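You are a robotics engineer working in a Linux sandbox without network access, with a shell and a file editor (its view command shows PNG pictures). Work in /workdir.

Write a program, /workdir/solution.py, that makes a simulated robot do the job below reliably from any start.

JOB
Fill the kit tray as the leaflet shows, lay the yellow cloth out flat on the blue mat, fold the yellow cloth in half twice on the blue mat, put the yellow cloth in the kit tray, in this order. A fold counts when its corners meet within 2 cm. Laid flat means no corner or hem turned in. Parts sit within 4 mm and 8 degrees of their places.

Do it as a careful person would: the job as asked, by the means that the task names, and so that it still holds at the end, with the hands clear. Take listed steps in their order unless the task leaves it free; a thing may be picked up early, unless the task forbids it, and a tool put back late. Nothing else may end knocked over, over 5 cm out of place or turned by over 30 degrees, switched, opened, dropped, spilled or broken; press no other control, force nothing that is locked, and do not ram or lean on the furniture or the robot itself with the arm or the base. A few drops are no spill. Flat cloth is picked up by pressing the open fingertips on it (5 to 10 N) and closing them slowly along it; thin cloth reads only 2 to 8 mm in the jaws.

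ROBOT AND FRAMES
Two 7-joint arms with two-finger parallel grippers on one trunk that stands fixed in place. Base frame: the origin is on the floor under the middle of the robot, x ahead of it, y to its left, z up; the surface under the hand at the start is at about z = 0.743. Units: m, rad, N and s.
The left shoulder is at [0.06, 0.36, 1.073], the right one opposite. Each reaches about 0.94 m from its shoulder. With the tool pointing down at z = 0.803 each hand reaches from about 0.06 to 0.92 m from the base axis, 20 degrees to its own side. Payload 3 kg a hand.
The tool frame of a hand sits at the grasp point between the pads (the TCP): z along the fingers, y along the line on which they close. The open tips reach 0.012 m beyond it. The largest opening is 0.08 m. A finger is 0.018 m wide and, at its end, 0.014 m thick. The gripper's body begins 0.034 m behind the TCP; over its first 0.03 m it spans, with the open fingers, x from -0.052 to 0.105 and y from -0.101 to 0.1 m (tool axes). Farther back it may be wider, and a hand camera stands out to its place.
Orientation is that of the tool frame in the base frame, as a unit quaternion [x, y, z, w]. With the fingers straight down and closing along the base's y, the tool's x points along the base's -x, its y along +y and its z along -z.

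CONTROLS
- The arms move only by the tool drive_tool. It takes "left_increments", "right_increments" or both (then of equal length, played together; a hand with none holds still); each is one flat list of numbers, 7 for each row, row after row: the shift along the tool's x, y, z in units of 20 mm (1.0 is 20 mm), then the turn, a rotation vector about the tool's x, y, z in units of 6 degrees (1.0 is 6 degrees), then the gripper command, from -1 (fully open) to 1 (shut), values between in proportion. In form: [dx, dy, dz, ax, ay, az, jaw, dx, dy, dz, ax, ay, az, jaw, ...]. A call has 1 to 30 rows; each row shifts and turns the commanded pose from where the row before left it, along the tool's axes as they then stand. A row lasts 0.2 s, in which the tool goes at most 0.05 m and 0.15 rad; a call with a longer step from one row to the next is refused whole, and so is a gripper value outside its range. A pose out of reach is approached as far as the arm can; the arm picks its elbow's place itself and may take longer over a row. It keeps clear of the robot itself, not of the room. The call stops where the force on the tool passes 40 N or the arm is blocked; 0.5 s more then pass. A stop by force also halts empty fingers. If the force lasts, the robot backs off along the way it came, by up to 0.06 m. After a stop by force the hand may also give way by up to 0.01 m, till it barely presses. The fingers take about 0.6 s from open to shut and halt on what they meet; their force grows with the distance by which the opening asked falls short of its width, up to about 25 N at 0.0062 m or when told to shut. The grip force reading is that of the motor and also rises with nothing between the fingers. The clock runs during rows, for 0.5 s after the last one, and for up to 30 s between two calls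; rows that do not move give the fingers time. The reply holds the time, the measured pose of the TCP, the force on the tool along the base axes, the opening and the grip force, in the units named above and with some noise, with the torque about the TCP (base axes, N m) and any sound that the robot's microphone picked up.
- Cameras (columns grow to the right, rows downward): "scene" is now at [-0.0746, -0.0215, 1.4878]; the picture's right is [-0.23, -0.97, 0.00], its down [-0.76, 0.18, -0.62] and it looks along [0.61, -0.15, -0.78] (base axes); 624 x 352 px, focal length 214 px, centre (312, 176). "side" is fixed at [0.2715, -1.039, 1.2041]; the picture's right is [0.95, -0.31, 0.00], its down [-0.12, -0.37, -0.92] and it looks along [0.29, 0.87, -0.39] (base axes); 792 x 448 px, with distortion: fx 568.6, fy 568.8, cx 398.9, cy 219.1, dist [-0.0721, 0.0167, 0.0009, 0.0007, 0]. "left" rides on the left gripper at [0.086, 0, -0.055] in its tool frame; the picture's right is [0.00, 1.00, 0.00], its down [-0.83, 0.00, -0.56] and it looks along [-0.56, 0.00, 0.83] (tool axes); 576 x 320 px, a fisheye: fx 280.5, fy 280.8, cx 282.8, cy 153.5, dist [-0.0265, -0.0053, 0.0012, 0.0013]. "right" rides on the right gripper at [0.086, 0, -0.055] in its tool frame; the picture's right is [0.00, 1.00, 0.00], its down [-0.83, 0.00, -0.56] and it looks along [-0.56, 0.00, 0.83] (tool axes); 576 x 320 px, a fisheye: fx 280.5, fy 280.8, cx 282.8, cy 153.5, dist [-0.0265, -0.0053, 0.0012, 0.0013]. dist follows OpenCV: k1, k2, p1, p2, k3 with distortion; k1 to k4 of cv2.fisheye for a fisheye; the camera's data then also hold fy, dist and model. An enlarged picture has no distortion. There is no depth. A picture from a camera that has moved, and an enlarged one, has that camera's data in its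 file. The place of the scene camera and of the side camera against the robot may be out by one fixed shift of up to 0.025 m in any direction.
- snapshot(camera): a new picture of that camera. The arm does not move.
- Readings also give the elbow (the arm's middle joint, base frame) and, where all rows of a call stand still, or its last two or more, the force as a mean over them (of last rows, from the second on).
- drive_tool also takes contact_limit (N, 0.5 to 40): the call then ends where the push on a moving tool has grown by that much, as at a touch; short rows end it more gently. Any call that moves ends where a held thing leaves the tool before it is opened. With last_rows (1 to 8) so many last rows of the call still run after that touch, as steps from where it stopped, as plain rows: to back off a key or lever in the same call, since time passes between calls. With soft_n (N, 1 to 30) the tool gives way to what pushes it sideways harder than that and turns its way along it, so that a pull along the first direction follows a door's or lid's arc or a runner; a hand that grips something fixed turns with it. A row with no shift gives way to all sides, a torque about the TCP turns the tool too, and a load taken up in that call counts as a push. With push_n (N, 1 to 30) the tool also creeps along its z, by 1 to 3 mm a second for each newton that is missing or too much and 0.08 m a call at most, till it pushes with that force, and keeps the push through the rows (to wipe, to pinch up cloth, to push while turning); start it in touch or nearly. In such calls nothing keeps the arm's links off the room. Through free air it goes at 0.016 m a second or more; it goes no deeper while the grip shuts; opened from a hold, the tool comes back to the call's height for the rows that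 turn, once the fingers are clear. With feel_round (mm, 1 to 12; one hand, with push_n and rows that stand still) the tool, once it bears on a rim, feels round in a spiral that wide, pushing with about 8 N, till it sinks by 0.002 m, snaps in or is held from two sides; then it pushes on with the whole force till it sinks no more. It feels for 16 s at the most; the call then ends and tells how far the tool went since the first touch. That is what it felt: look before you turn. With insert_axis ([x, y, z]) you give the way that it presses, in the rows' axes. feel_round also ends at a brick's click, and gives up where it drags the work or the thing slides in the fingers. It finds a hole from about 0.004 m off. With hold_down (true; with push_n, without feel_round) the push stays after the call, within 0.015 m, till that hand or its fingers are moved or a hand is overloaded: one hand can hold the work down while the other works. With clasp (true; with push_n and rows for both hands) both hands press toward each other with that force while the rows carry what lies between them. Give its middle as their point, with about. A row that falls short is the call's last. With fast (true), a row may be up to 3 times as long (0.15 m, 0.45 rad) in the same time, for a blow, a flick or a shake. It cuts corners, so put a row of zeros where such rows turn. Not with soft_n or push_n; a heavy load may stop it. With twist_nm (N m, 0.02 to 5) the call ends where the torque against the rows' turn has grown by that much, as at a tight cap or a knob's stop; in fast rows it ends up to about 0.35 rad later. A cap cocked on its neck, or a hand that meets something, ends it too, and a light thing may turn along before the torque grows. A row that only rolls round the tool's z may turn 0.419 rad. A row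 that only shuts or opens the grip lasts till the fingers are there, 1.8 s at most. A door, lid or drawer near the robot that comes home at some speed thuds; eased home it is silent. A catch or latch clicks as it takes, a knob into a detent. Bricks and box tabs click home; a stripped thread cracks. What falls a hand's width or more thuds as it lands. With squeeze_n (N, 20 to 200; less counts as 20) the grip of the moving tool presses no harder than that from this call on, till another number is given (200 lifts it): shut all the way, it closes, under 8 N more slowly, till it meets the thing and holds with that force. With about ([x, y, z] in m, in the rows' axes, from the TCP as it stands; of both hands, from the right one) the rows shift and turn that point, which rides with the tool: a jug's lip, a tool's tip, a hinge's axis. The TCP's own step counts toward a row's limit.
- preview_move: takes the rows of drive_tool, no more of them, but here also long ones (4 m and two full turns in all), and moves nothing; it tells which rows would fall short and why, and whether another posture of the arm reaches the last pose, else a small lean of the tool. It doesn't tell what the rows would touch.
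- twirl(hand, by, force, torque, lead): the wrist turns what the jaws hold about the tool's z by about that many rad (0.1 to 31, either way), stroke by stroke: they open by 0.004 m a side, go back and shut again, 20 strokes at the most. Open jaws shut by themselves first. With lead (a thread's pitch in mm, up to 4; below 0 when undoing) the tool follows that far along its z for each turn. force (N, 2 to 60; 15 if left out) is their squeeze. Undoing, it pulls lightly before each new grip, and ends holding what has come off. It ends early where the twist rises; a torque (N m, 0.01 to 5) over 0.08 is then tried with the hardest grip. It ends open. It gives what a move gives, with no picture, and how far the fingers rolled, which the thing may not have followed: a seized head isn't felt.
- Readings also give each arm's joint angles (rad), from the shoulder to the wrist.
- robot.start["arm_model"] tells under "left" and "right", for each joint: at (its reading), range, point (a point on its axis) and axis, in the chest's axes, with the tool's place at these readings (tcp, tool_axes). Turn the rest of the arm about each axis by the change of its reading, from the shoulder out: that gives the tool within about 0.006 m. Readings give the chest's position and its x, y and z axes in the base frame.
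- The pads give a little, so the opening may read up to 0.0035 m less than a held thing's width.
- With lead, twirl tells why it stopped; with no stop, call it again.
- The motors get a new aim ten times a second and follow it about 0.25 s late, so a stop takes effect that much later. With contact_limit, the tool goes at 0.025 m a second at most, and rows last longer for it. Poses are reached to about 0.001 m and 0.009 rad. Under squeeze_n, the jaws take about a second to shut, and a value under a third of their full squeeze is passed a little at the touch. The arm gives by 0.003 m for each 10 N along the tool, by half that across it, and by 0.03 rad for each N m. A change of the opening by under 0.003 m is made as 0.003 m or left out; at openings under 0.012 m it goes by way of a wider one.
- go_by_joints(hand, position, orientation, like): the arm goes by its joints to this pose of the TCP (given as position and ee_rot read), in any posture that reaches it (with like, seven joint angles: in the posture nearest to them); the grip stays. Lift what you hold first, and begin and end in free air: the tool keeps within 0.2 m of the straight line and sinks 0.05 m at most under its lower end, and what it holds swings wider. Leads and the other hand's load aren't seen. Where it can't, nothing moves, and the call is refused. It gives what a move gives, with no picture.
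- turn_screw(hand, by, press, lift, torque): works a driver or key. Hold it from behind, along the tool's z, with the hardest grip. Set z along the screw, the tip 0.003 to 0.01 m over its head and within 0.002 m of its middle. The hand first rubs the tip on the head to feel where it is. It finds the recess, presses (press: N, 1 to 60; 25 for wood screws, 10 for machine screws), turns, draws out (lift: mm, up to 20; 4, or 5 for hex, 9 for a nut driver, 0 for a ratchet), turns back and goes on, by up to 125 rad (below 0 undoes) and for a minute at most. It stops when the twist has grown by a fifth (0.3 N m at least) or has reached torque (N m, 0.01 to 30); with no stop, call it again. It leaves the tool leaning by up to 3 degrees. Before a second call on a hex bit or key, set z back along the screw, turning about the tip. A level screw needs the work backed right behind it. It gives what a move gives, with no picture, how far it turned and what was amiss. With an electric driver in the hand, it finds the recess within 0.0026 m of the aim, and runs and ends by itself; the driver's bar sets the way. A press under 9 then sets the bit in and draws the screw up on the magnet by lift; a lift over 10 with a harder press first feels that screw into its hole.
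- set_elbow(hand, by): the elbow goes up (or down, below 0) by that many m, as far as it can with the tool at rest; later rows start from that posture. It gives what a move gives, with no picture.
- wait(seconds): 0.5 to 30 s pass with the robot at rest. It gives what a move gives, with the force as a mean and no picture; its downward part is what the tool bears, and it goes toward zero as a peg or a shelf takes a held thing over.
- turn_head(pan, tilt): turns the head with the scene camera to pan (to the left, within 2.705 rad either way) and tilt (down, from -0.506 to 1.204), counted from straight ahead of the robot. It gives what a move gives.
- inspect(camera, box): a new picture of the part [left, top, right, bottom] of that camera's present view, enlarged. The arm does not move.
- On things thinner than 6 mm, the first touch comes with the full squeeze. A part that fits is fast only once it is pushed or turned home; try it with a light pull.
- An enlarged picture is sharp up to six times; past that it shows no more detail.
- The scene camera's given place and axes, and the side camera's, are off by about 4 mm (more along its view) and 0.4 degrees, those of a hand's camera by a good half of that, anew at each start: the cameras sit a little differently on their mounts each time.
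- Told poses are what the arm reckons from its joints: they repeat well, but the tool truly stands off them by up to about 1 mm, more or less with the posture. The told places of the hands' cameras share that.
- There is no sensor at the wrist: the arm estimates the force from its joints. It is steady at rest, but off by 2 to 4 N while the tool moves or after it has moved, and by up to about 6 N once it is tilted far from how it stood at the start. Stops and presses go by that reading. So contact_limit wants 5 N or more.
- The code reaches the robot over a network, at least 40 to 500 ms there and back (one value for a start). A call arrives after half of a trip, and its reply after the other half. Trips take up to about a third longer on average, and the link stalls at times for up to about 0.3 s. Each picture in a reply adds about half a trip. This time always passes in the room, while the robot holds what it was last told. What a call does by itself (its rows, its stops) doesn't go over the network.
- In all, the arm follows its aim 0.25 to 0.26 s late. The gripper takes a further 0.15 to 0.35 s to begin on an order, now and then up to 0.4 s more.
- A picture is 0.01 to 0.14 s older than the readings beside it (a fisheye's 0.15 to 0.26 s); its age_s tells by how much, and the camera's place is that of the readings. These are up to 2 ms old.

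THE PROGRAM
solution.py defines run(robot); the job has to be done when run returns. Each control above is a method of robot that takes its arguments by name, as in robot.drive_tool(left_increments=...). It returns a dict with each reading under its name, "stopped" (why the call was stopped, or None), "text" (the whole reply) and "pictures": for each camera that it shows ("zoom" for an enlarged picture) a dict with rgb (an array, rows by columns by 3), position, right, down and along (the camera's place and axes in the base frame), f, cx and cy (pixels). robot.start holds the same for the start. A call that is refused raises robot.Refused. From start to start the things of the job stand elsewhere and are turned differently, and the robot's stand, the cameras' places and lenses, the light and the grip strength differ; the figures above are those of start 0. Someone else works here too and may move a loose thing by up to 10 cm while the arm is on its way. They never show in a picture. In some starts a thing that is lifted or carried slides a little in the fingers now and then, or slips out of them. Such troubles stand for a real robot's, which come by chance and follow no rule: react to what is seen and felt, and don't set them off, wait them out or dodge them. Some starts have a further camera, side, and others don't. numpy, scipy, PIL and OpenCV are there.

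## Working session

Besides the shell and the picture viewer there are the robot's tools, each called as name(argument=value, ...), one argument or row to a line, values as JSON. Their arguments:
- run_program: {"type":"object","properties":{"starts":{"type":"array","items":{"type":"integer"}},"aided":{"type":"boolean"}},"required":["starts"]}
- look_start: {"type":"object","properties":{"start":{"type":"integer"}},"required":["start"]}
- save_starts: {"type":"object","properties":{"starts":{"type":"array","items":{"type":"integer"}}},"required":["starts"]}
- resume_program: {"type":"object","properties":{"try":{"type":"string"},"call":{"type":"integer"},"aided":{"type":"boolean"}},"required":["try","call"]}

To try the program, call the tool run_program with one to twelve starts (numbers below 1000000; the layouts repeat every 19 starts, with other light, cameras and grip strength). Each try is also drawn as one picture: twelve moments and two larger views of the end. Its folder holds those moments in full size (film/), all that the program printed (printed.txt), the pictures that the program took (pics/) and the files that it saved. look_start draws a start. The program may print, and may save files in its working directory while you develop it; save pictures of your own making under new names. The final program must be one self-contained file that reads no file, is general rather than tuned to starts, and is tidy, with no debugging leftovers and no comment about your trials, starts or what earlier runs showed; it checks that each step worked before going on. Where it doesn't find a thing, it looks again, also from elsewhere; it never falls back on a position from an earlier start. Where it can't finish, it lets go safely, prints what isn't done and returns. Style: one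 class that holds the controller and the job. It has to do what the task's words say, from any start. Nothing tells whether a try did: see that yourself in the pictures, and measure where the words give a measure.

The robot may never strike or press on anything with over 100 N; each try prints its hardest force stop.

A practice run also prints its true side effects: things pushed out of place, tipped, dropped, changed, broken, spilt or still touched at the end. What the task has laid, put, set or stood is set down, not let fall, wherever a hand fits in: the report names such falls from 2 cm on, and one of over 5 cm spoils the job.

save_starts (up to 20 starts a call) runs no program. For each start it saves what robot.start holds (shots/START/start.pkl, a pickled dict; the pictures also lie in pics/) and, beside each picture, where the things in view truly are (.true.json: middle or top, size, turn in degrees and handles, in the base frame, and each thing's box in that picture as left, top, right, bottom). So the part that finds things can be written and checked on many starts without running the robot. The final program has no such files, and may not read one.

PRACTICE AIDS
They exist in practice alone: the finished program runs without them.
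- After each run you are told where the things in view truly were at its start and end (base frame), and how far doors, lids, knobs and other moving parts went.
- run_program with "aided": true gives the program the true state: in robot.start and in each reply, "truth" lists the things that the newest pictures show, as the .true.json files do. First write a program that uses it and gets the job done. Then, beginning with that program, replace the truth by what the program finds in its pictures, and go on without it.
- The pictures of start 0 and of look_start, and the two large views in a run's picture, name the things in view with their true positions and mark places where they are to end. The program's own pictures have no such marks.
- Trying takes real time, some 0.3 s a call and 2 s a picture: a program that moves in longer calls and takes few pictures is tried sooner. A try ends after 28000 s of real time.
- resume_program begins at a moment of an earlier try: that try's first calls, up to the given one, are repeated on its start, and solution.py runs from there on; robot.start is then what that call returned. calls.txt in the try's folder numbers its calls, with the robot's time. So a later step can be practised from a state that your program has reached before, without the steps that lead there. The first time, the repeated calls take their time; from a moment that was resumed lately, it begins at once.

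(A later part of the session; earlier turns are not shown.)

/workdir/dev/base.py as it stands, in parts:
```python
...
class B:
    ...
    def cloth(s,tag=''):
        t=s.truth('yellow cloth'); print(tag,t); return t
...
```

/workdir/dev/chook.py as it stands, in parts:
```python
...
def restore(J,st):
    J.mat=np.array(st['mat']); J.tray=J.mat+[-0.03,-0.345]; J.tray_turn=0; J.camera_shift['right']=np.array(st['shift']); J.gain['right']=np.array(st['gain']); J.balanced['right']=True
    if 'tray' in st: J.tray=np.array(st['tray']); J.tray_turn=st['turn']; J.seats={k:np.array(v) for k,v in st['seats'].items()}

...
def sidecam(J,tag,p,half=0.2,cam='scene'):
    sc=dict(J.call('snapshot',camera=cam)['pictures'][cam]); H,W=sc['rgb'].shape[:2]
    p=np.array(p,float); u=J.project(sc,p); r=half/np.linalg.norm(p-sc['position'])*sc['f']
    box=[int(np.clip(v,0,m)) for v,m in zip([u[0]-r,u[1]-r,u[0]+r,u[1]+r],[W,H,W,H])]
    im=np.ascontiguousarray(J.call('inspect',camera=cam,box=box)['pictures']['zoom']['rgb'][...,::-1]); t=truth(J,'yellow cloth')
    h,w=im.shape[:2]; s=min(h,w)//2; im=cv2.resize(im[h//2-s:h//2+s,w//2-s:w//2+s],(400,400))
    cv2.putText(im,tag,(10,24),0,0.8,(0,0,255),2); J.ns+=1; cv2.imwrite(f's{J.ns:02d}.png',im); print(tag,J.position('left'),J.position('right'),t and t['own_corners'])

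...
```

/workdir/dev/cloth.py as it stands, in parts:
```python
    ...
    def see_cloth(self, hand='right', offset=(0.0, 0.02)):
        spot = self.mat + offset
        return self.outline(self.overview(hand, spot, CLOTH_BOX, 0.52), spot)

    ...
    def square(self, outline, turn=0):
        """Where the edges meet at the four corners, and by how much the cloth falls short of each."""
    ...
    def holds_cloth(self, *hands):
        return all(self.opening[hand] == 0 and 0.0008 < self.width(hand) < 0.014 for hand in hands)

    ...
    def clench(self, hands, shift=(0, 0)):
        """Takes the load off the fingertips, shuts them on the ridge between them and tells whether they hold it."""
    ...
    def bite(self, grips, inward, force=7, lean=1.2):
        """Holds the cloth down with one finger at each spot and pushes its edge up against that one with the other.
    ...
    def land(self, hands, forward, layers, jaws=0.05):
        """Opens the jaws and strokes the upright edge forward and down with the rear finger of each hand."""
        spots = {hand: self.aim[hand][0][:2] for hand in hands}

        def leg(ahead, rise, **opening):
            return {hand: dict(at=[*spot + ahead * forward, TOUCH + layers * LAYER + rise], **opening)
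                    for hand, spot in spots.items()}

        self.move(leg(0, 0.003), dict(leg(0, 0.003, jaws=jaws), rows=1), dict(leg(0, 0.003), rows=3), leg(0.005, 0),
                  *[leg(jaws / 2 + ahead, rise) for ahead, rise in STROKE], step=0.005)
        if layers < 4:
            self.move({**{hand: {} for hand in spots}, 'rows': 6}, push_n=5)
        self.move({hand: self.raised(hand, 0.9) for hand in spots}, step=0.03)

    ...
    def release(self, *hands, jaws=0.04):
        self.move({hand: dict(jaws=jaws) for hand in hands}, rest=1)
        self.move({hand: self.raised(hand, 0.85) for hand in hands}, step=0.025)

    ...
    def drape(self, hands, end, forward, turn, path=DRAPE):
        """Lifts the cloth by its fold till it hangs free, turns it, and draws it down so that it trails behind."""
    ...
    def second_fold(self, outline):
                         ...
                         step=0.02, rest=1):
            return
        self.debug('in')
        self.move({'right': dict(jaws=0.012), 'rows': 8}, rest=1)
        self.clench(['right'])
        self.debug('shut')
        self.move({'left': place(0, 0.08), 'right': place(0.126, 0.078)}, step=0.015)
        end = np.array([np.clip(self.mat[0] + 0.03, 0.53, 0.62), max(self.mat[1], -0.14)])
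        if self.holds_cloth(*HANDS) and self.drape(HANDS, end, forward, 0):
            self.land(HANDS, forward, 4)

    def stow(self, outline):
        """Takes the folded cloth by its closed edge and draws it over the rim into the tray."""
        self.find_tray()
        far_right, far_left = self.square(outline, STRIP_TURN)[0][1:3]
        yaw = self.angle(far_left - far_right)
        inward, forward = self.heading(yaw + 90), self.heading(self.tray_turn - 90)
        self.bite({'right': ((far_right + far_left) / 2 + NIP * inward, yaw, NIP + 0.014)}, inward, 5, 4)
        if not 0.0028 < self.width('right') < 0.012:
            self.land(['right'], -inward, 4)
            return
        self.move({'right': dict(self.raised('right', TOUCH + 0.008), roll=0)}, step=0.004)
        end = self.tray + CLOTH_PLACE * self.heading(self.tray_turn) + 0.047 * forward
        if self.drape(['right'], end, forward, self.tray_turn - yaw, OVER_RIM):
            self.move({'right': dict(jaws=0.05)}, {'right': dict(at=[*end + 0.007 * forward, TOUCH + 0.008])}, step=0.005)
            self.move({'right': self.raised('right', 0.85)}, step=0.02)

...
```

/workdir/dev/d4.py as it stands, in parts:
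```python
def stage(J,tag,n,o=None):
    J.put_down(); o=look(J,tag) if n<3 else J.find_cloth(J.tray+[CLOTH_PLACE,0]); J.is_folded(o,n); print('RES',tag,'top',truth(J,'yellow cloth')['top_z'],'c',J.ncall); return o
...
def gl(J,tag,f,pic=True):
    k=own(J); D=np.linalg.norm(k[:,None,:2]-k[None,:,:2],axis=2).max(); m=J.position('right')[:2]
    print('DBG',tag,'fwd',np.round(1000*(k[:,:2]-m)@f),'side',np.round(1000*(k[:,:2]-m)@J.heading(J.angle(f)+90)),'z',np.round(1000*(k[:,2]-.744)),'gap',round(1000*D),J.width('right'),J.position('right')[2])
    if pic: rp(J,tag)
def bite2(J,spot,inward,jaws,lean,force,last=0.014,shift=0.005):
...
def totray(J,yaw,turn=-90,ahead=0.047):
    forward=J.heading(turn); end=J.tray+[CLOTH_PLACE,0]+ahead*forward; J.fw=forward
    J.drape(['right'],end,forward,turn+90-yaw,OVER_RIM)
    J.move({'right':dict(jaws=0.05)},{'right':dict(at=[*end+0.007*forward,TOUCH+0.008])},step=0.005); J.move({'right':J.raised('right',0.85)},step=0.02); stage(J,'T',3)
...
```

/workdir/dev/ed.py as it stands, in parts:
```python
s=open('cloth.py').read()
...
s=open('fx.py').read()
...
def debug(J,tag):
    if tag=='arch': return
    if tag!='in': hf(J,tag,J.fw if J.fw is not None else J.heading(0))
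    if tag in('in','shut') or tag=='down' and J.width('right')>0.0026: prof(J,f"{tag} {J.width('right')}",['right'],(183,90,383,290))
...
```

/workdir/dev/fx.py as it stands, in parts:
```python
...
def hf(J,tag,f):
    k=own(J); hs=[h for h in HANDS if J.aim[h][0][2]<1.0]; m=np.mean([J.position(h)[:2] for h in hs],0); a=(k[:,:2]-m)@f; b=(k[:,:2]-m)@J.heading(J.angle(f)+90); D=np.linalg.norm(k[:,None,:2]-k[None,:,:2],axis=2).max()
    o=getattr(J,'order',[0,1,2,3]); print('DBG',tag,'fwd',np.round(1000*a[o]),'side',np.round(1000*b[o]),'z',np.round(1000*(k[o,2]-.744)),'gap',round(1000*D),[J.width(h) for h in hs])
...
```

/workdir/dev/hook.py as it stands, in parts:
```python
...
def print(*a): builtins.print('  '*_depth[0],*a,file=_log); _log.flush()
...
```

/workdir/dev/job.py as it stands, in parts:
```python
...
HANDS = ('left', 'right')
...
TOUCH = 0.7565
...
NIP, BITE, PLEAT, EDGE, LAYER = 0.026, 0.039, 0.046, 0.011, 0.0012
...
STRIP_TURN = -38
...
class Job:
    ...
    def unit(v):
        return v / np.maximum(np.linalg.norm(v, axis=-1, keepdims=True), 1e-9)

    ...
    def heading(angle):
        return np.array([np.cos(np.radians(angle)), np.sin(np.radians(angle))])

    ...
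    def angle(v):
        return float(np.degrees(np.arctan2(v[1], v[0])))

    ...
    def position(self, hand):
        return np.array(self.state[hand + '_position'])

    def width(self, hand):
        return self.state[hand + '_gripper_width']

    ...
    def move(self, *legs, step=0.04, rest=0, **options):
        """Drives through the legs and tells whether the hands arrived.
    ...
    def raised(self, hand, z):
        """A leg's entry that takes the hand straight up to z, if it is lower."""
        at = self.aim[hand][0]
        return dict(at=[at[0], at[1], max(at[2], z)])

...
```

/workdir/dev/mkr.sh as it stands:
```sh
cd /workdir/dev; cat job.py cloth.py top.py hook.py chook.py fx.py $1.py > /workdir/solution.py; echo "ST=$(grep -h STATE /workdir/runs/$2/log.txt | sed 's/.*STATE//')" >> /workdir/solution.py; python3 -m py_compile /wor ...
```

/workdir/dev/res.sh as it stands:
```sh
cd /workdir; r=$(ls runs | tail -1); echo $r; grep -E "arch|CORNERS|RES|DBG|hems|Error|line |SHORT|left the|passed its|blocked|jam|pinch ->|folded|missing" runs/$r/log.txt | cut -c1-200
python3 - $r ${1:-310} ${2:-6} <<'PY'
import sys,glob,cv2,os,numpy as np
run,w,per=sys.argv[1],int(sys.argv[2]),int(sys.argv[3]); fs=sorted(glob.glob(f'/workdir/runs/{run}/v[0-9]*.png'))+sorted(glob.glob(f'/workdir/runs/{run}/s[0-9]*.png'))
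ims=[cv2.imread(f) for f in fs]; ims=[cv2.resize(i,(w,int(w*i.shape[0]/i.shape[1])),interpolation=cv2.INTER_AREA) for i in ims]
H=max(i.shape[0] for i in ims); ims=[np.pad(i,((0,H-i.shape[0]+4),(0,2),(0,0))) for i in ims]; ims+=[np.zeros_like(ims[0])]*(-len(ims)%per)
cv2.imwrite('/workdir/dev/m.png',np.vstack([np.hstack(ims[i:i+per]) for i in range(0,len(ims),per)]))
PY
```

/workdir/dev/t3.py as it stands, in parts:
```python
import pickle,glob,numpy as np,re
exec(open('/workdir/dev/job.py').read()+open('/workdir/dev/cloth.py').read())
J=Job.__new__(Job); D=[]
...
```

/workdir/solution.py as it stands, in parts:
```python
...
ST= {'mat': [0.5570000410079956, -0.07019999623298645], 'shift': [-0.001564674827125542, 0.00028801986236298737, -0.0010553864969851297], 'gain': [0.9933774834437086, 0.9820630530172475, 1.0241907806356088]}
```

resume_program(
  try="139_start51",
  call=170,
  aided=true,
)

```text
start 51: the program ran to its end; ended at 430 s after 31 calls; force stops 0; side effects: none; picture: runs/140_start51/film.png
truly, at the start (base frame, m): green service fuse middle [0.515, 0.286, 0.765], turned -145.0 degrees; red service fuse middle [0.492, 0.34, 0.765], turned 35.0 degrees; blue service fuse middle [0.385, 0.276, 0.765], turned 121.0 degrees; yellow service fuse middle [0.453, 0.168, 0.765], turned 53.0 degrees; purple tape roll middle [0.441, 0.429, 0.749], turned -129.0 degrees; yellow cloth middle [0.649, 0.293, 0.757], its own corners [[0.666, 0.39, 0.741], [0.646, 0.3, 0.741], [0.603, 0.157, 0.741], [0.578, 0.321, 0.742]], 26% lying open; blue mat top [0.56, -0.07, 0.743], turned -90.0 degrees; kit tray top [0.49, -0.415, 0.744], turned -90.0 degrees
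truly, at the end (base frame, m): green service fuse middle [0.558, 0.608, 0.765], turned 135.0 degrees; red service fuse middle [0.502, 0.61, 0.765], turned -20.0 degrees; blue service fuse middle [0.439, 0.609, 0.765], turned 46.0 degrees; yellow service fuse middle [0.381, 0.609, 0.765], turned -16.0 degrees; purple tape roll middle [0.627, 0.608, 0.749], turned 131.0 degrees; yellow cloth middle [0.49, -0.406, 0.747], its own corners [[0.423, -0.332, 0.745], [0.431, -0.34, 0.759], [0.431, -0.323, 0.745], [0.431, -0.323, 0.745]], 26% lying open; blue mat top [0.56, -0.07, 0.743], turned -90.0 degrees; kit tray top [0.49, -0.415, 0.744], turned -90.0 degrees; kit tray middle [0.53, -0.415, 0.76], turned -90.0 degrees
```

```bash
cd /workdir; sh dev/res.sh 330 5
```

```text
140_start51
 DBG press fwd [-136. -140. -147. -146.] side [-67. -66. -64. -60.] z [ 0. 13.  0.  0.] gap 12 0.0393 0.7572
 DBG half fwd [-131. -133. -141. -141.] side [-68. -66. -65. -61.] z [ 0. 13.  0.  0.] gap 12 0.0275 0.7567
 DBG pushed fwd [-125. -122. -135. -136.] side [-68. -65. -63. -59.] z [ 0. 14.  0.  0.] gap 15 0.0143 0.7569
 DBG shut fwd [-123. -118. -134. -134.] side [-65. -60. -59. -55.] z [ 0. 14.  0.  0.] gap 17 0.0027 0.757
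 DBG lift fwd [-122. -118. -134. -135.] side [-65. -61. -59. -55.] z [ 0. 14.  0.  0.] gap 18 0.0027 0.7617
 DBG up fwd [-112. -106. -122. -122.] side [-51. -48. -44. -40.] z [ 0. 14.  0.  0.] gap 18 [0.0027]
 DBG down fwd [-130. -121. -139. -139.] side [-64. -56. -56. -56.] z [ 1. 15.  1.  1.] gap 18 [0.0027]
 folded 3 0.153 0.1575 0.909 [1. 1. 3. 9.] [139. 143. 152. 157.]
 RES f3 T [17] c 31
 CORNERS 3 -6 -2 z1 | 2 -10 z15 | 2 6 z1 | 2 6 z1
 RES T top 0.764 c 31
```

View /workdir/dev/m.png

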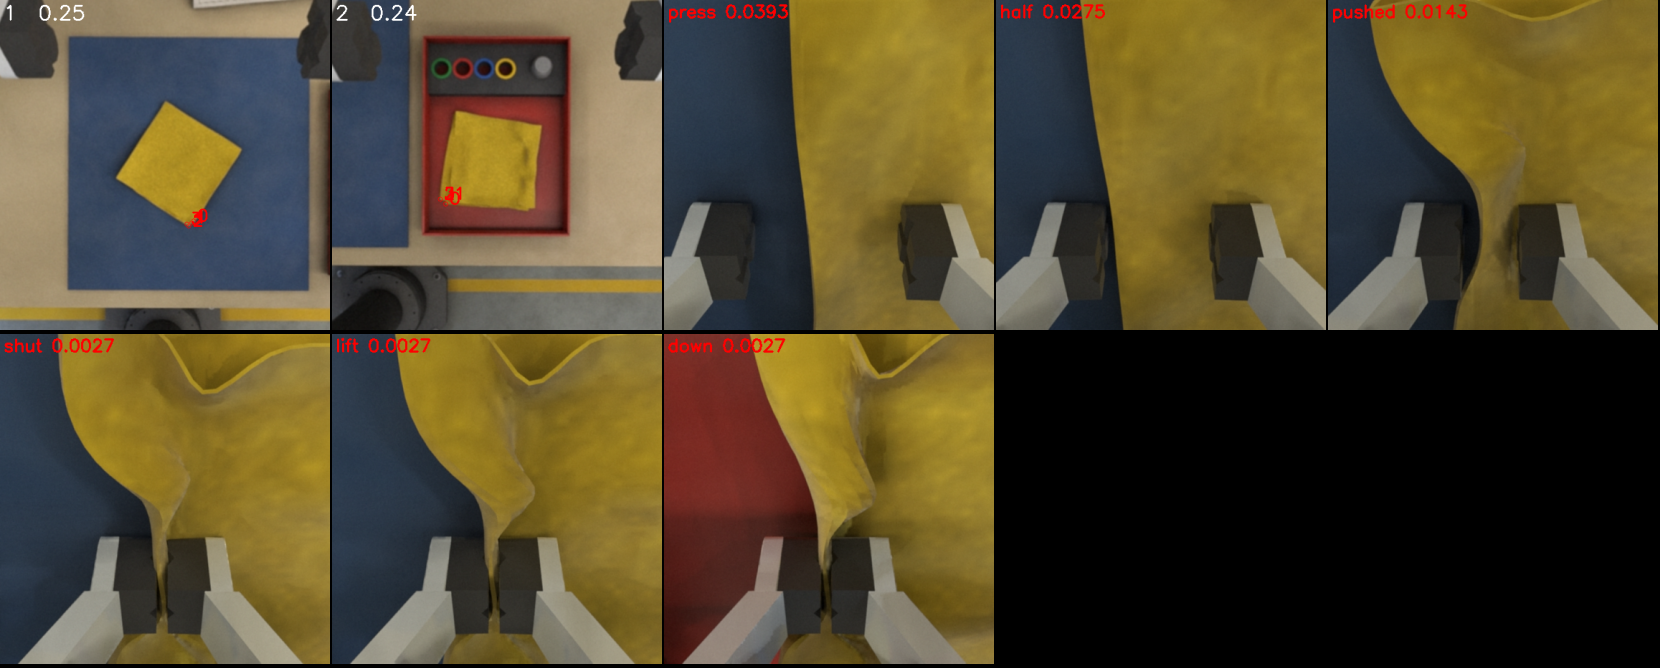

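```bash
cd /workdir; cp dev/y.py dev/d4.py; cat >> dev/d4.py <<'EOF'
def dev(J):
    restore(J,ST); o=J.see_cloth(); P=J.square(o,STRIP_TURN)[0]; print('P',P.tolist())
    inward=J.unit(P[0]-P[2])
    yaw=bite2(J,P[2]+0.036*inward,inward,0.046,4,5); totray(J,yaw,-45,0.075)
EOF
sh dev/mkr.sh d4 104_start51
```

```text
(no output)
```

resume_program(
  try="139_start51",
  call=170,
  aided=true,
)

```text
start 51: the program ran to its end; ended at 453 s after 33 calls; force stops 0; side effects: none; picture: runs/141_start51/film.png
truly, at the start (base frame, m): green service fuse middle [0.515, 0.286, 0.765], turned -145.0 degrees; red service fuse middle [0.492, 0.34, 0.765], turned 35.0 degrees; blue service fuse middle [0.385, 0.276, 0.765], turned 121.0 degrees; yellow service fuse middle [0.453, 0.168, 0.765], turned 53.0 degrees; purple tape roll middle [0.441, 0.429, 0.749], turned -129.0 degrees; yellow cloth middle [0.649, 0.293, 0.757], its own corners [[0.666, 0.39, 0.741], [0.646, 0.3, 0.741], [0.603, 0.157, 0.741], [0.578, 0.321, 0.742]], 26% lying open; blue mat top [0.56, -0.07, 0.743], turned -90.0 degrees; kit tray top [0.49, -0.415, 0.744], turned -90.0 degrees
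truly, at the end (base frame, m): green service fuse middle [0.558, 0.608, 0.765], turned 135.0 degrees; red service fuse middle [0.502, 0.61, 0.765], turned -20.0 degrees; blue service fuse middle [0.439, 0.609, 0.765], turned 46.0 degrees; yellow service fuse middle [0.381, 0.609, 0.765], turned -16.0 degrees; purple tape roll middle [0.627, 0.608, 0.749], turned 131.0 degrees; yellow cloth middle [0.556, -0.054, 0.747], its own corners [[0.465, -0.078, 0.744], [0.462, -0.075, 0.757], [0.457, -0.07, 0.744], [0.46, -0.067, 0.744]], 27% lying open; blue mat top [0.56, -0.07, 0.743], turned -90.0 degrees; kit tray top [0.49, -0.415, 0.744], turned -90.0 degrees
```

```bash
cd /workdir; sh dev/res.sh 300 5; cp dev/m.png dev/m1.png
cat >> dev/y.py <<'EOF'
def letstand(J,forward,jaws=0.03,ahead=0.004):
    sp={h:J.aim[h][0][:2] for h in HANDS}; L=lambda a,r,**k:{h:dict(at=[*p+a*forward,TOUCH+r],**k) for h,p in sp.items()}
    J.move(dict(L(0,0.008,jaws=jaws),rows=3),dict(L(0,0.008),rows=2),L(ahead,0.04),dict(L(ahead,0.14),step=0.03),step=0.008)
def regrip(J,spot,inward,jaws=0.04,rise=0.006):
    yaw=J.angle(inward)-90; f=-inward; L=lambda r,**k:{'right':dict(at=[*spot,TOUCH+r],**k)}
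    J.move({'right':J.raised('right',0.85)},L(0.1,yaw=yaw,pitch=0,roll=0,jaws=jaws),L(0.035),dict(L(rise),step=0.008),step=0.05,rest=1); gl(J,'in',f)
    J.move({'right':dict(jaws=0.012),'rows':6},rest=1); J.clench(['right']); gl(J,'shut',f)
    return yaw
EOF
cp dev/y.py dev/d4.py; cat >> dev/d4.py <<'EOF'
def dev(J):
    restore(J,ST); f=J.heading(J.aim['right'][1][0]-90); mid=(J.position('left')+J.position('right'))[:2]/2
    letstand(J,f); hf(J,'stand',f); o=stage(J,'F2',2); P=J.square(o,STRIP_TURN)[0]; print('DBG P',(P-mid)@f)
    sidecam(J,'side',[*mid,0.75],0.13,'side')
    inward=J.heading(J.angle(P[2]-P[1])+90)
    yaw=regrip(J,(P[1]+P[2])/2+0.008*inward,inward); totray(J,yaw)
EOF
sh dev/mkr.sh d4 104_start51
```

```text
141_start51
 SHORT {right:{at:(0.6465,-0.03468,0.759),yaw:-259.1,pitch:0,roll:4,jaws:0.046},step:0.004} [0.4797, 0.4406, 1.1198] [0.5943, -0.0431, 1.0263]
 DBG press fwd [-148. -151. -155. -151.] side [-10.  -6.  -1.   2.] z [ 0. 13.  0.  0.] gap 12 0.0485 1.0268
 DBG half fwd [-148. -151. -155. -151.] side [-10.  -7.  -1.   2.] z [ 0. 13.  0.  0.] gap 12 0.0415 1.0264
 DBG pushed fwd [-148. -151. -155. -151.] side [-10.  -7.  -1.   1.] z [ 0. 13.  0.  0.] gap 12 0.0255 1.0264
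 DBG shut fwd [-143. -146. -150. -146.] side [-10.  -6.  -0.   2.] z [ 0. 13.  0.  0.] gap 12 0.0 1.0274
 DBG lift fwd [-144. -146. -150. -146.] side [-10.  -6.  -0.   2.] z [ 0. 13.  0.  0.] gap 12 0.0 1.0273
 DBG up fwd [-141. -145. -152. -152.] side [223. 223. 223. 227.] z [ 0. 13.  0.  0.] gap 12 [0.0]
 folded 3 0.1483 0.1521 0.975 [5. 4. 1. 3.] [153. 146. 147. 147.]
 RES f3 T [12] c 33
 CORNERS 3 4 -5 z0 | 1 -2 z13 | -4 2 z0 | -1 5 z0
 RES T top 0.765 c 33
```

resume_program(
  try="139_start51",
  call=162,
  aided=true,
)

```text
start 51: the program ran to its end; ended at 430 s after 28 calls; force stops 0; side effects: none; picture: runs/142_start51/film.png
truly, at the start (base frame, m): green service fuse middle [0.515, 0.286, 0.765], turned -145.0 degrees; red service fuse middle [0.492, 0.34, 0.765], turned 35.0 degrees; blue service fuse middle [0.385, 0.276, 0.765], turned 121.0 degrees; yellow service fuse middle [0.453, 0.168, 0.765], turned 53.0 degrees; purple tape roll middle [0.441, 0.429, 0.749], turned -129.0 degrees; yellow cloth middle [0.649, 0.293, 0.757], its own corners [[0.666, 0.39, 0.741], [0.646, 0.3, 0.741], [0.603, 0.157, 0.741], [0.578, 0.321, 0.742]], 26% lying open; blue mat top [0.56, -0.07, 0.743], turned -90.0 degrees; kit tray top [0.49, -0.415, 0.744], turned -90.0 degrees
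truly, at the end (base frame, m): green service fuse middle [0.558, 0.608, 0.765], turned 135.0 degrees; red service fuse middle [0.502, 0.61, 0.765], turned -20.0 degrees; blue service fuse middle [0.439, 0.609, 0.765], turned 46.0 degrees; yellow service fuse middle [0.381, 0.609, 0.765], turned -16.0 degrees; purple tape roll middle [0.627, 0.608, 0.749], turned 131.0 degrees; yellow cloth middle [0.481, -0.398, 0.747], its own corners [[0.408, -0.331, 0.745], [0.414, -0.33, 0.758], [0.409, -0.329, 0.746], [0.413, -0.328, 0.745]], 25% lying open; blue mat top [0.56, -0.07, 0.743], turned -90.0 degrees; kit tray top [0.49, -0.415, 0.744], turned -90.0 degrees; kit tray middle [0.53, -0.415, 0.76], turned -90.0 degrees
```

```bash
cd /workdir; sh dev/res.sh 300 6; python3 - <<'EOF'
import cv2,numpy as np
a,b=cv2.imread('/workdir/dev/m1.png'),cv2.imread('/workdir/dev/m.png'); W=max(a.shape[1],b.shape[1])
cv2.imwrite('/workdir/dev/m.png',np.vstack([np.pad(i,((0,0),(0,W-i.shape[1]),(0,0))) for i in (a,b)]))
EOF
```

```text
142_start51
 DBG stand fwd [-106. -118. -120. -116.] side [-74. -81. -81. -70.] z [ 0. 13.  0.  1.] gap 16 [0.0302, 0.03]
 folded 2 0.1494 0.151 0.955 [4. 3. 3. 1.] [145. 147. 151. 143.]
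 RES f2 T [16] c 8
 CORNERS 2 9 -3 z0 | -5 -1 z13 | -7 0 z0 | 3 5 z1
 RES F2 top 0.769 c 8
 DBG P [-0.11613363  0.02883581  0.0217178  -0.12846479]
 DBG in fwd [-121. -134. -136. -131.] side [-68. -74. -75. -64.] z [ 0. 13.  0.  1.] gap 16 0.0398 0.7632
 DBG shut fwd [-123. -130. -134. -132.] side [-68. -75. -73. -64.] z [ 0. 14.  0.  2.] gap 12 0.0045 0.764
 DBG up fwd [-111. -119. -122. -120.] side [-59. -62. -63. -53.] z [ 0. 12.  0.  0.] gap 12 [0.0043]
 DBG down fwd [-131. -131. -133. -133.] side [-79. -73. -78. -74.] z [ 1. 14.  2.  1.] gap 6 [0.0043]
 folded 3 0.149 0.152 0.972 [-0.  2.  1.  5.] [144. 149. 151. 149.]
 RES f3 T [6] c 28
 CORNERS 3 -3 -1 z1 | 3 0 z14 | -2 0 z2 | 2 1 z1
 RES T top 0.758 c 28
```

View /workdir/dev/m.png

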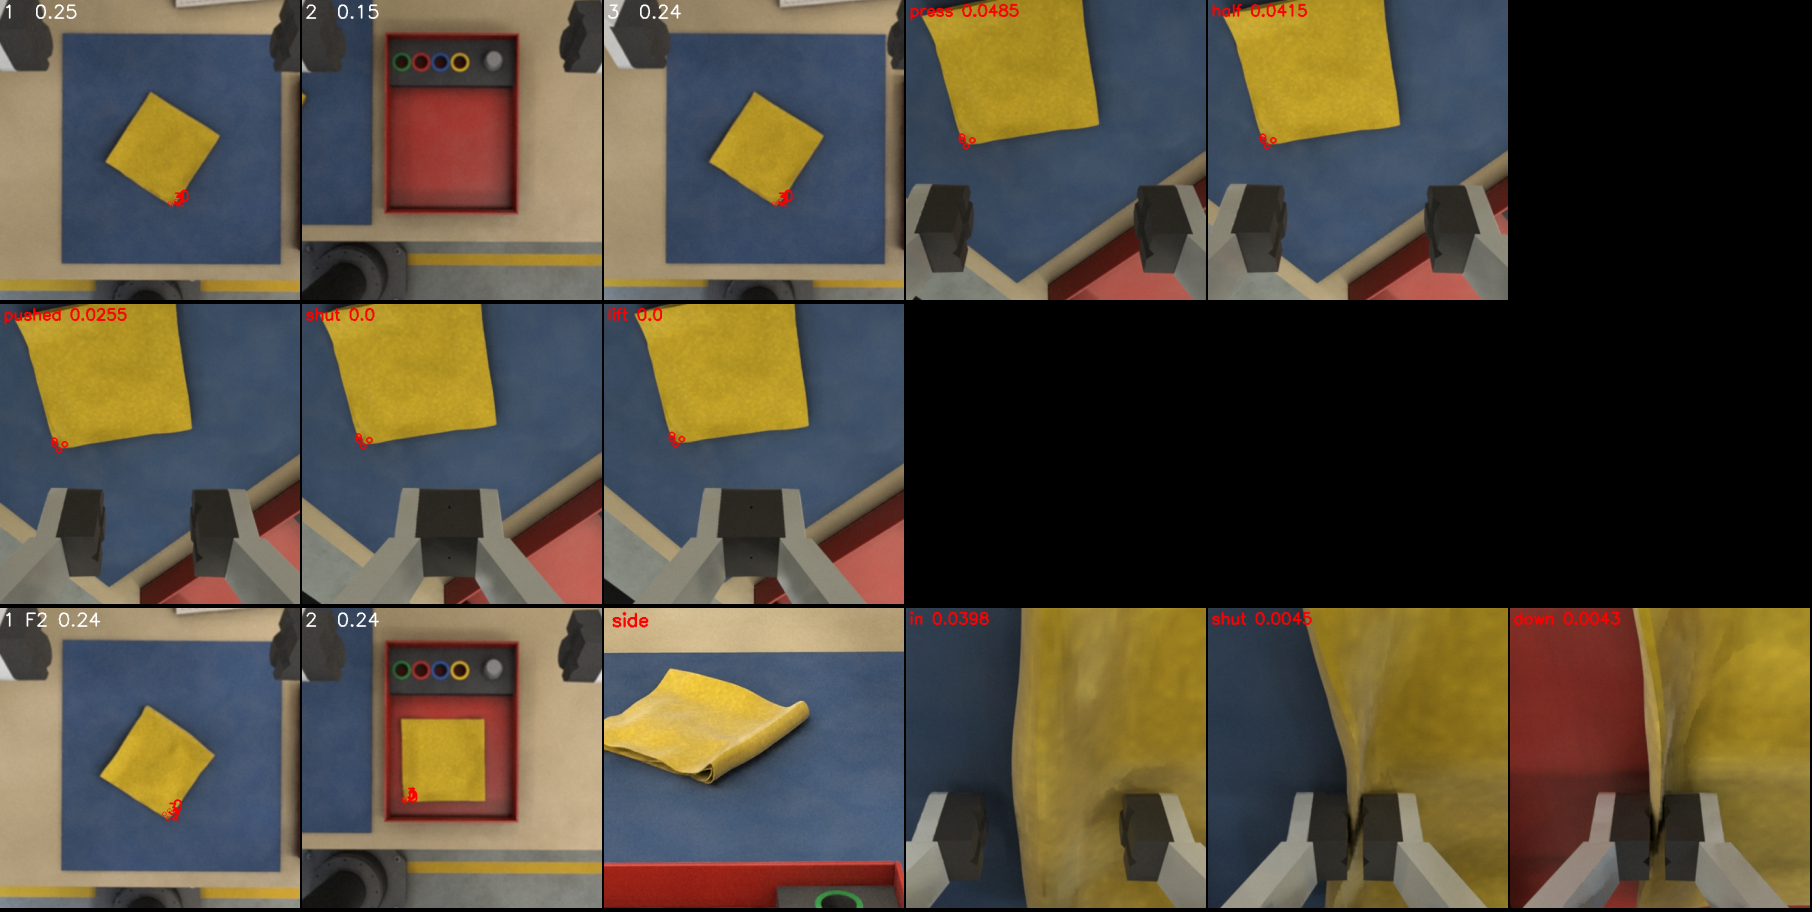

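```bash
cd /workdir; cp dev/cloth.py dev/cloth_old10.py; cat dev/ed.py | head -20; python3 - <<'EOF'
import re
p='/workdir/dev/cloth.py'; s=open(p).read()
def rep(a,b):
    global s
    assert s.count(a)==1,(s.count(a),a); s=s.replace(a,b)
rep("""        if self.holds_cloth(*HANDS) and self.drape(HANDS, end, forward, 0):
            self.land(HANDS, forward, 4)
""","""        if self.holds_cloth(*HANDS) and self.drape(HANDS, end, forward, 0):
            self.release(*HANDS, jaws=0.03)

    def take_ridge(self, spot, yaw):
        \"\"\"Shuts the right hand, just above the mat, on the folded edge that stands up there; tells whether it has all layers.\"\"\"
        def leg(rise, **more):
            return {'right': dict(at=[*spot, TOUCH + rise], **more)}

        if self.move(leg(0.1, yaw=yaw, pitch=0, roll=0, jaws=0.04), leg(0.035), dict(leg(0.006), step=0.008), step=0.05, rest=1):
            self.debug('in')
            self.move({'right': dict(jaws=0.012), 'rows': 6}, rest=1)
            if self.clench(['right']) and self.width('right') > 0.0028:
                return True
        self.release('right')
        return False
""")
rep("""        self.bite({'right': ((far_right + far_left) / 2 + NIP * inward, yaw, NIP + 0.014)}, inward, 5, 4)
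        if not 0.0028 < self.width('right') < 0.012:
            self.land(['right'], -inward, 4)
            return
        self.move({'right': dict(self.raised('right', TOUCH + 0.008), roll=0)}, step=0.004)
""","""        edge = (far_right + far_left) / 2
        if not (self.take_ridge(edge + 0.008 * inward, yaw)
                or self.bite({'right': (edge + NIP * inward, yaw, NIP + 0.014)}, inward, 5, 4)):
            return
        self.debug('shut')
        self.move({'right': dict(self.raised('right', TOUCH + 0.008), roll=0)}, step=0.004)
""")
rep("""        if layers < 4:
            self.move({**{hand: {} for hand in spots}, 'rows': 6}, push_n=5)
""","""        self.move({**{hand: {} for hand in spots}, 'rows': 6}, push_n=5)
""")
open(p,'w').write(s)
EOF
sed -n 330,647p dev/job.py
```

```text
s=open('cloth.py').read()
def rep(a,b):
    global s
    assert a in s,a
    s=s.replace(a,b)
rep("""        self.move({**{hand: {} for hand in spots}, 'rows': 6}, push_n=5)
        self.move({hand: self.raised(hand, 0.9) for hand in spots}, step=0.03)
""","""        if layers < 4:
            self.move({**{hand: {} for hand in spots}, 'rows': 6}, push_n=5)
        self.move({hand: self.raised(hand, 0.9) for hand in spots}, step=0.03)
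""")
rep("""        if not self.bite({'right': ((far_right + far_left) / 2 + NIP * inward, yaw, NIP + 0.011)}, inward, 6):
            return
""","""        self.bite({'right': ((far_right + far_left) / 2 + NIP * inward, yaw, NIP + 0.014)}, inward, 5, 4)
        if not 0.0028 < self.width('right') < 0.012:
            self.land(['right'], -inward, 4)
            return
""")
rep("        rise = np.clip(height - 0.013, 0.015, 0.025)\n","        rise = np.clip(height - 0.011, 0.016, 0.026)\n")
rep("end = np.array([np.clip(self.mat[0], 0.49, 0.62), self.mat[1]]) + 0.05 * forward","end = np.array([np.clip(self.mat[0], 0.5, 0.62), self.mat[1] + 0.01 + 0.02 * (self.mat[0] < 0.53)]) + 0.05 * forward")
        cell = grid[1, 0, 0] - grid[0, 0, 0]
        bright = picture['rgb'].max(axis=2) / 130
        if colour == TAPE:
            top = self.plan(picture, grid, POST, self.tint(picture['rgb'], 'grey') * bright)
            return self.ring_mean(top, cell, 0.009, 0.013) - self.ring_mean(top, cell, 0.013, 0.017)
        ring = self.plan(picture, grid, RACK, self.tint(picture['rgb'], colour) * bright)
        return (self.ring_mean(ring, cell, 0.012, 0.0165) - 0.5 * self.ring_mean(ring, cell, 0.008, 0.012)
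                - 0.5 * self.ring_mean(ring, cell, 0.0165, 0.021))

    @staticmethod
    def steepest(hand, spot, near, far):
        """The pitch that has the camera look down on the spot as steeply as the arm's reach allows."""
        return float(np.interp(np.linalg.norm(spot[:2] - SHOULDER[hand]), [near, far], [-30, -4]))

    def overview(self, hand, spot, box=None, distance=0.47):
        """A picture from high above the spot."""
        view = self.viewpoint([*spot, TABLE], distance, 0, self.steepest(hand, spot, 1.07 - distance, 0.82))
        self.travel(hand, dict(view, jaws=0.08))
        self.move({hand: view})
        picture = self.picture(hand, box)
        if self.mat is not None and not self.balanced[hand]:
            self.balance(hand, picture)
        return picture

    def close_look(self, hand, point, yaw, pitch, **jaws):
        """An enlarged picture of the point from near by."""
        view = dict(self.viewpoint(point, CLOSE, yaw, pitch), **jaws)
        legs = [{hand: self.raised(hand, 0.85)}]
        if abs(yaw - self.aim[hand][1][0]) > 45 and min(pitch, self.aim[hand][1][1]) < -10:
            legs += [{hand: dict(pitch=0)}, {hand: dict(view, pitch=0)}]
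        self.move(*legs, {hand: view}, rest=2)
        return self.picture(hand, CLOSE_BOX)

    def find_rectangle(self, colour, z, sides, spots):
        """Looks from above one spot after the other till the whole rectangle is seen."""
        for spot in spots:
            for _ in range(2):
                picture = self.overview('right', spot)
                found = self.rectangle(picture, colour, z, sides)
                if found is not None and np.linalg.norm(found[0] - spot) < 0.12:
                    return found
                grid = self.grid(spot, 0.45, 0.005)
                share = self.ring_mean(self.plan(picture, grid, z, self.tint(picture['rgb'], colour)), 0.005, 0, 0.15)
                middle, score = self.peak(share, grid)
                if score < 0.4:
                    break
                spot = middle if found is None else found[0]
        raise LookupError(f'nothing {colour} of {sides[0]} by {sides[1]} m is to be seen')

    def find_mat(self):
        """Finds the mat, and once more in balanced colours."""
        self.mat, _ = self.find_rectangle('blue', MAT, MAT_SIDES, np.array([(0.58, -0.07), (0.45, -0.2), (0.65, 0.05)]))
        self.mat, _ = self.find_rectangle('blue', MAT, MAT_SIDES, self.mat + [(0, 0), (-0.05, 0.05)])

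    def find_tray(self):
        first = self.mat + [0, -0.35] if self.tray is None else self.tray
        spots = np.array([first, (0.55, -0.4), (0.45, -0.55), (0.6, -0.25)])
        tray, turn = self.find_rectangle('red', RIM, TRAY_SIDES, spots)
        if self.seats and (np.linalg.norm(tray - self.tray) > 0.006 or abs(turn - self.tray_turn) > 2):
            axes = np.stack([self.heading(turn - self.tray_turn), self.heading(turn - self.tray_turn + 90)])
            self.seats = {colour: tray + (seat - self.tray) @ axes for colour, seat in self.seats.items()}
        self.tray, self.tray_turn = tray, turn

    def calibrate(self, hand, point, score, yaw):
        """Corrects the camera's place by what it sees of one thing from two opposite sides."""
        seen = []
        for side in (yaw - 180, yaw):
            picture = self.close_look(hand, point, side, STRAIGHT_DOWN)
            grid = self.grid(point, 0.02, 0.0005)
            seen.append(self.peak(score(picture, grid), grid))
        error = (seen[1][0] - seen[0][0]) / 2
        if min(seen[0][1], seen[1][1]) > 0.3 and np.linalg.norm(error) < 0.008 and abs(self.aim[hand][1][0] - yaw) < 5:
            self.camera_shift[hand] = self.camera_shift[hand] - self.aim[hand][2].inv().apply([*error, 0])
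            self.calibrated[hand] = True

    def find_seats(self):
        """Finds the tray, and in it the four rings and the post."""
        for _ in range(3):
            self.find_tray()
            picture = self.picture('right', (143, 33, 423, 313))
            grid = self.grid(self.tray, 0.17, 0.001)
            found = {c: self.peak(self.seat_score(picture, c, grid), grid) for c in PARTS}
            self.seats.update({c: spot for c, (spot, score) in found.items() if score > 0.3})
            if len(self.seats) == len(PARTS):
                break
        else:
            raise LookupError('the rings and the post of the tray are not to be seen')
        if not self.calibrated['right']:
            self.calibrate('right', [*self.seats['yellow'], RACK],
                           lambda picture, grid: self.seat_score(picture, 'yellow', grid), 90)

    def find_parts(self, hand, spot, wanted):
        """Notes the loose parts, and the cloth, that are seen from above the spot."""
        picture = self.overview(hand, spot, (123, 0, 443, 300))
        grid = self.grid(spot, 0.3, 0.001)
        coarse = grid[::5, ::5]
        self.cloth_cells = coarse[self.plan(picture, coarse, 0.76, self.tint(picture['rgb'], 'yellow')) > 0.5]
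        for colour in PARTS[len(self.seated):]:
            free = grid[..., 0] > self.mat[0] - TABLE_EDGE
            for place in [*self.seats.values(), *self.mistaken.get(colour, [])]:
                free &= np.linalg.norm(grid - place, axis=-1) > 0.02
            place, score = self.peak(self.part_score(picture, colour, grid, TABLE + 0.001) * free, grid)
            if score < 0.55 and colour == wanted != TAPE:
                middle, fit, _ = self.lying_fuse(picture, colour, grid[::2, ::2], TABLE, free[::2, ::2])
                if fit > score:
                    place, score = middle, fit
            if score > (0.35 if colour == wanted else 0.55):
                self.parts[colour] = place

    def floor(self, spot):
        """The height of what a thing at this spot stands on."""
        if np.all(np.abs(spot - self.tray) < np.array(TRAY_SIDES) / 2):
            return TRAY_FLOOR
        return MAT if np.all(np.abs(spot - self.mat) < np.array(MAT_SIDES) / 2) else TABLE

    # ------------------------------------------------------------------ the kit

    def use(self, hand):
        """Takes the other hand out of the way."""
        other = HANDS[hand == 'left']
        if np.linalg.norm(self.aim[other][0] - self.aside(other)['at']) > 0.02:
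            self.travel(other, self.aside(other))

    def fill_tray(self):
        self.find_seats()
        for colour in PARTS:
            if not any(self.advance(colour) for _ in range(16)):
                raise LookupError(f'the {colour} part could not be put in its place')
            self.seated.append(colour)

    def advance(self, colour):
        """Takes the part one step toward its seat, and tells whether it now sits there."""
        if not self.search(colour):
            self.mistaken.clear()
            return False
        hand = 'right' if np.linalg.norm(self.parts[colour] - SHOULDER['right']) < 0.74 else 'left'
        self.use(hand)
        spot, direction = self.locate(hand, colour)
        if spot is None:
            return False
        if direction is not None:
            neighbours = [other for other, place in self.parts.items() if np.linalg.norm(place - spot) < 0.045]
            if neighbours:
                self.parts[colour] = spot
                self.put_aside(hand, neighbours[0])
            elif hand == 'right' and np.linalg.norm(spot - self.mat - RELAY) < 0.08 and 55 < direction < 125:
                self.stand_up(colour, spot, direction)
            else:
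                self.lay_ready(hand, colour, spot, direction)
        elif self.pick(hand, colour, spot):
            if hand == 'right':
                return self.insert(colour) and self.is_seated(colour)
            self.set_down(hand, colour, GRIP[colour])
        return False

    def put_aside(self, hand, colour):
        """Takes a part that stands in the way to the mat."""
        spot, direction = self.locate(hand, colour)
        if spot is not None and direction is None and self.pick(hand, colour, spot):
            self.set_down(hand, colour, GRIP[colour])

    def search(self, colour):
        """Looks for a part where it was last, then over the whole table."""
        spots = [self.mat + offset for offset in ((-0.08, 0.36), (0, 0), (0, -0.35), (0.1, 0.45), (-0.18, 0.2))]
        if colour in self.last_seen:
            spots.insert(0, self.last_seen[colour])
        for spot in spots:
            if colour not in self.parts:
                spot = np.clip(spot, [0.35, -0.55], [0.7, self.mat[1] + 0.5])
                hand = 'left' if spot[1] > self.mat[1] + 0.15 else 'right'
                self.use(hand)
                self.find_parts(hand, spot, colour)
        return colour in self.parts

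    def free_yaw(self, hand, colour):
        """The turn of the hand that keeps the open fingers farthest from the part's neighbours."""
        spot = self.parts[colour]
        others = [place for c, place in self.parts.items() if c not in (colour, TAPE)]
        cloth = self.cloth_cells[np.linalg.norm(self.cloth_cells - spot, axis=1) > 0.018]
        best = self.angle(spot - SHOULDER[hand]) + (0 if hand == 'left' else 20)

        def room(yaw):
            fingers = spot + np.outer([-0.045, -0.03, 0.03, 0.045], self.heading(yaw + 90))
            gaps = [np.linalg.norm(fingers - place, axis=1).min() - FUSE_RADIUS for place in others]
            if len(cloth):
                gaps.append(np.linalg.norm(fingers[:, None] - cloth, axis=2).min() + 0.005)
            if self.floor(spot) == TRAY_FLOOR:
                gaps.append((np.array(TRAY_SIDES) / 2 - np.abs(fingers - self.tray)).min())
            return min(gaps + [0.035]) - 1e-5 * abs(yaw - best)

        return max(best + np.arange(-90, 90, 10), key=room)

    def locate(self, hand, colour):
        """Looks at the part from just above: its place or None, and for a fallen fuse its tip's direction."""
        yaw = self.free_yaw(hand, colour)
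        spot = self.last_seen[colour] = self.parts.pop(colour)
        for _ in range(3):
            floor = self.floor(spot)
            height = TAPE_HEIGHT if colour == TAPE else FUSE_HEIGHT
            picture = self.close_look(hand, [*spot, floor + height], yaw, 0, jaws=0.08)
            grid = self.grid(spot, 0.06, 0.0005)
            seen, score = self.peak(self.part_score(picture, colour, grid, floor), grid)
            if score < 0.85 and colour != TAPE:
                picture = self.close_look(hand, [*spot, floor + 0.03], yaw, self.steepest(hand, spot, 0.64, 0.8))
                middle, fit, direction = self.lying_fuse(picture, colour, self.grid(spot, 0.06, 0.001), floor)
                seen, score = self.peak(self.part_score(picture, colour, grid, floor), grid)
                if fit > max(score, 0.5):
                    return middle, direction
            if score < 0.45:
                break
            if np.linalg.norm(seen - spot) < 0.015:
                return seen, None
            spot = seen
        self.mistaken.setdefault(colour, []).append(spot)
        return None, None

    def holds(self, hand, colour):
        """Whether the part is in the jaws; if not, the place is noted for the search."""
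        diameter = 2 * (TAPE_RADIUS if colour == TAPE else FUSE_RADIUS)
        if self.opening[hand] == 0 and diameter - 0.006 < self.width(hand) < diameter + 0.004:
            return True
        self.last_seen[colour] = self.position(hand)[:2]
        self.mistaken.clear()
        return False

    def let_go(self, hand, jaws):
        self.move({hand: dict(jaws=jaws)}, rest=1)
        self.move({hand: self.raised(hand, 0.86)}, step=0.02)

    def take(self, hand, colour, at, **pose):
        """Comes down on a part, grips it and lifts it."""
        jaws = 0.08 if colour == TAPE else 0.044
        if (self.reach(hand, at=np.add(at, [0, 0, 0.042]), jaws=jaws, **pose)
                and self.move({hand: dict(at=at)}, step=0.005, contact_limit=9)):
            self.move({hand: dict(jaws=0.0)}, rest=2)
        if self.holds(hand, colour):
            self.move({hand: self.raised(hand, at[2] + CARRY - TABLE)}, step=0.02)
        if self.holds(hand, colour):
            return True
        self.let_go(hand, jaws)
        return False

    def pick(self, hand, colour, spot):
        return self.take(hand, colour, [*spot, self.floor(spot) + GRIP[colour]], pitch=0)

    def set_down(self, hand, colour, grip, **pose):
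        """Puts the held part on the mat, where both hands can take it."""
        spots = [self.mat + RELAY + offset for offset in ((0, 0), (0, -0.07), (0.06, -0.03))]
        spot = max(spots, key=lambda s: min([0.09] + [np.linalg.norm(s - p) for p in self.parts.values()]))
        self.move({hand: dict(at=[*spot, CARRY + grip], **pose)}, step=CARRY_STEP)
        if self.holds(hand, colour):
            self.move({hand: dict(at=[*spot, MAT + grip + 0.02])})
            self.move({hand: dict(at=[*spot, MAT + grip - 0.003])}, step=0.003, contact_limit=6)
            self.parts[colour] = spot
        self.let_go(hand, 0.08 if colour == TAPE else 0.044)

    def lay_ready(self, hand, colour, middle, direction):
        """Lays a fallen fuse on the mat with its tip to the left, ready to be stood up."""
        turn = self.nearest(90 - direction, 0, 360)
        yaw = self.nearest(direction, EASY_YAW[hand] - turn / 2)
        if self.take(hand, colour, [*middle, self.floor(middle) + 0.015], yaw=yaw, pitch=0):
            self.set_down(hand, colour, 0.015, yaw=yaw + turn)

    def stand_up(self, colour, middle, direction):
        """Grips a fallen fuse with the hand leaning over its tip, and leans the hand the other way."""
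        if self.take('right', colour, [*middle + 0.009 * self.heading(direction), MAT + 0.017], yaw=direction, pitch=-42):
            self.set_down('right', colour, 0.037, pitch=35)

    def insert(self, colour):
        """Carries the held part to the rack and puts it in its ring or over the post."""
        hand, tape, grip = 'right', colour == TAPE, GRIP[colour]
        self.move({hand: dict(at=[*self.mat + [0, -0.1], CARRY + grip], yaw=90)}, step=CARRY_STEP)
        for _ in range(3):
            if not self.holds(hand, colour):
                return False
            seat = self.seats[colour]
            picture = self.close_look(hand, [*seat + [0, 0.02], POST if tape else RACK], 90, STRAIGHT_DOWN)
            if not self.holds(hand, colour):
                return False
            grid = self.grid(seat, 0.015, 0.0005)
            seat, score = self.peak(self.seat_score(picture, colour, grid), grid)
            if score < 0.3:
                self.set_down(hand, colour, grip)
                self.find_seats()
                return False
            self.seats[colour] = seat
            self.move({hand: dict(at=[*seat, RACK + grip + 0.04], pitch=0)})
            if not self.holds(hand, colour):
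                return False
            if self.lower_tape(seat) if tape else self.lower_fuse(seat):
                self.let_go(hand, 0.066 if tape else 0.032)
                self.last_seen[colour] = seat
                return True
            self.move({hand: self.raised(hand, 0.84)}, step=0.02)
        self.set_down(hand, colour, grip)
        return False

    def lower_fuse(self, seat):
        hand, home = 'right', TRAY_FLOOR + FUSE_GRIP
        self.reach(hand, at=[*seat, home + 0.035])
        self.move({hand: dict(at=[*seat, home - 0.002])}, step=0.003, contact_limit=6)
        if self.position(hand)[2] > home + 0.011:
            self.move({hand: {}, 'rows': 10}, push_n=9, feel_round=5)
        return self.position(hand)[2] < home + 0.012

    def lower_tape(self, seat):
        hand, lowest = 'right', RIM + TIPS + 0.0015
        self.reach(hand, at=[*seat, lowest + 0.02])
        self.move({hand: dict(at=[*seat, lowest])}, step=0.003, contact_limit=6)
        return self.position(hand)[2] < lowest + 0.002

    def is_seated(self, colour):
        floor, height = (RACK, TAPE_HEIGHT) if colour == TAPE else (TRAY_FLOOR, FUSE_HEIGHT)
        seat = self.seats[colour]
        picture = self.close_look('right', [*seat, floor + height], 0, 0, jaws=0.08)
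        grid = self.grid(seat, 0.03, 0.0005)
        spot, score = self.peak(self.part_score(picture, colour, grid, floor), grid)
        return score > 0.35 and np.linalg.norm(spot - seat) < 0.009
```

```bash
cd /workdir; cp dev/y.py dev/d4.py; cat >> dev/d4.py <<'EOF'
def dev(J):
    restore(J,ST); J.fw=J.heading(STRIP_TURN); J.release(*HANDS,jaws=0.03); o=stage(J,'F2',2); J.stow(o); stage(J,'T',3)
EOF
sh dev/mkr.sh d4 104_start51
```

```text
(no output)
```

resume_program(
  try="139_start51",
  call=162,
  aided=true,
)

```text
start 51: the program ran to its end; ended at 434 s after 30 calls; force stops 0; side effects: none; picture: runs/143_start51/film.png
truly, at the start (base frame, m): green service fuse middle [0.515, 0.286, 0.765], turned -145.0 degrees; red service fuse middle [0.492, 0.34, 0.765], turned 35.0 degrees; blue service fuse middle [0.385, 0.276, 0.765], turned 121.0 degrees; yellow service fuse middle [0.453, 0.168, 0.765], turned 53.0 degrees; purple tape roll middle [0.441, 0.429, 0.749], turned -129.0 degrees; yellow cloth middle [0.649, 0.293, 0.757], its own corners [[0.666, 0.39, 0.741], [0.646, 0.3, 0.741], [0.603, 0.157, 0.741], [0.578, 0.321, 0.742]], 26% lying open; blue mat top [0.56, -0.07, 0.743], turned -90.0 degrees; kit tray top [0.49, -0.415, 0.744], turned -90.0 degrees
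truly, at the end (base frame, m): green service fuse middle [0.558, 0.608, 0.765], turned 135.0 degrees; red service fuse middle [0.502, 0.61, 0.765], turned -20.0 degrees; blue service fuse middle [0.439, 0.609, 0.765], turned 46.0 degrees; yellow service fuse middle [0.381, 0.609, 0.765], turned -16.0 degrees; purple tape roll middle [0.627, 0.608, 0.749], turned 131.0 degrees; yellow cloth middle [0.479, -0.399, 0.747], its own corners [[0.406, -0.333, 0.745], [0.412, -0.331, 0.757], [0.407, -0.329, 0.745], [0.411, -0.329, 0.745]], 26% lying open; blue mat top [0.56, -0.07, 0.743], turned -90.0 degrees; kit tray top [0.49, -0.415, 0.744], turned -90.0 degrees; kit tray middle [0.53, -0.415, 0.76], turned -90.0 degrees
```

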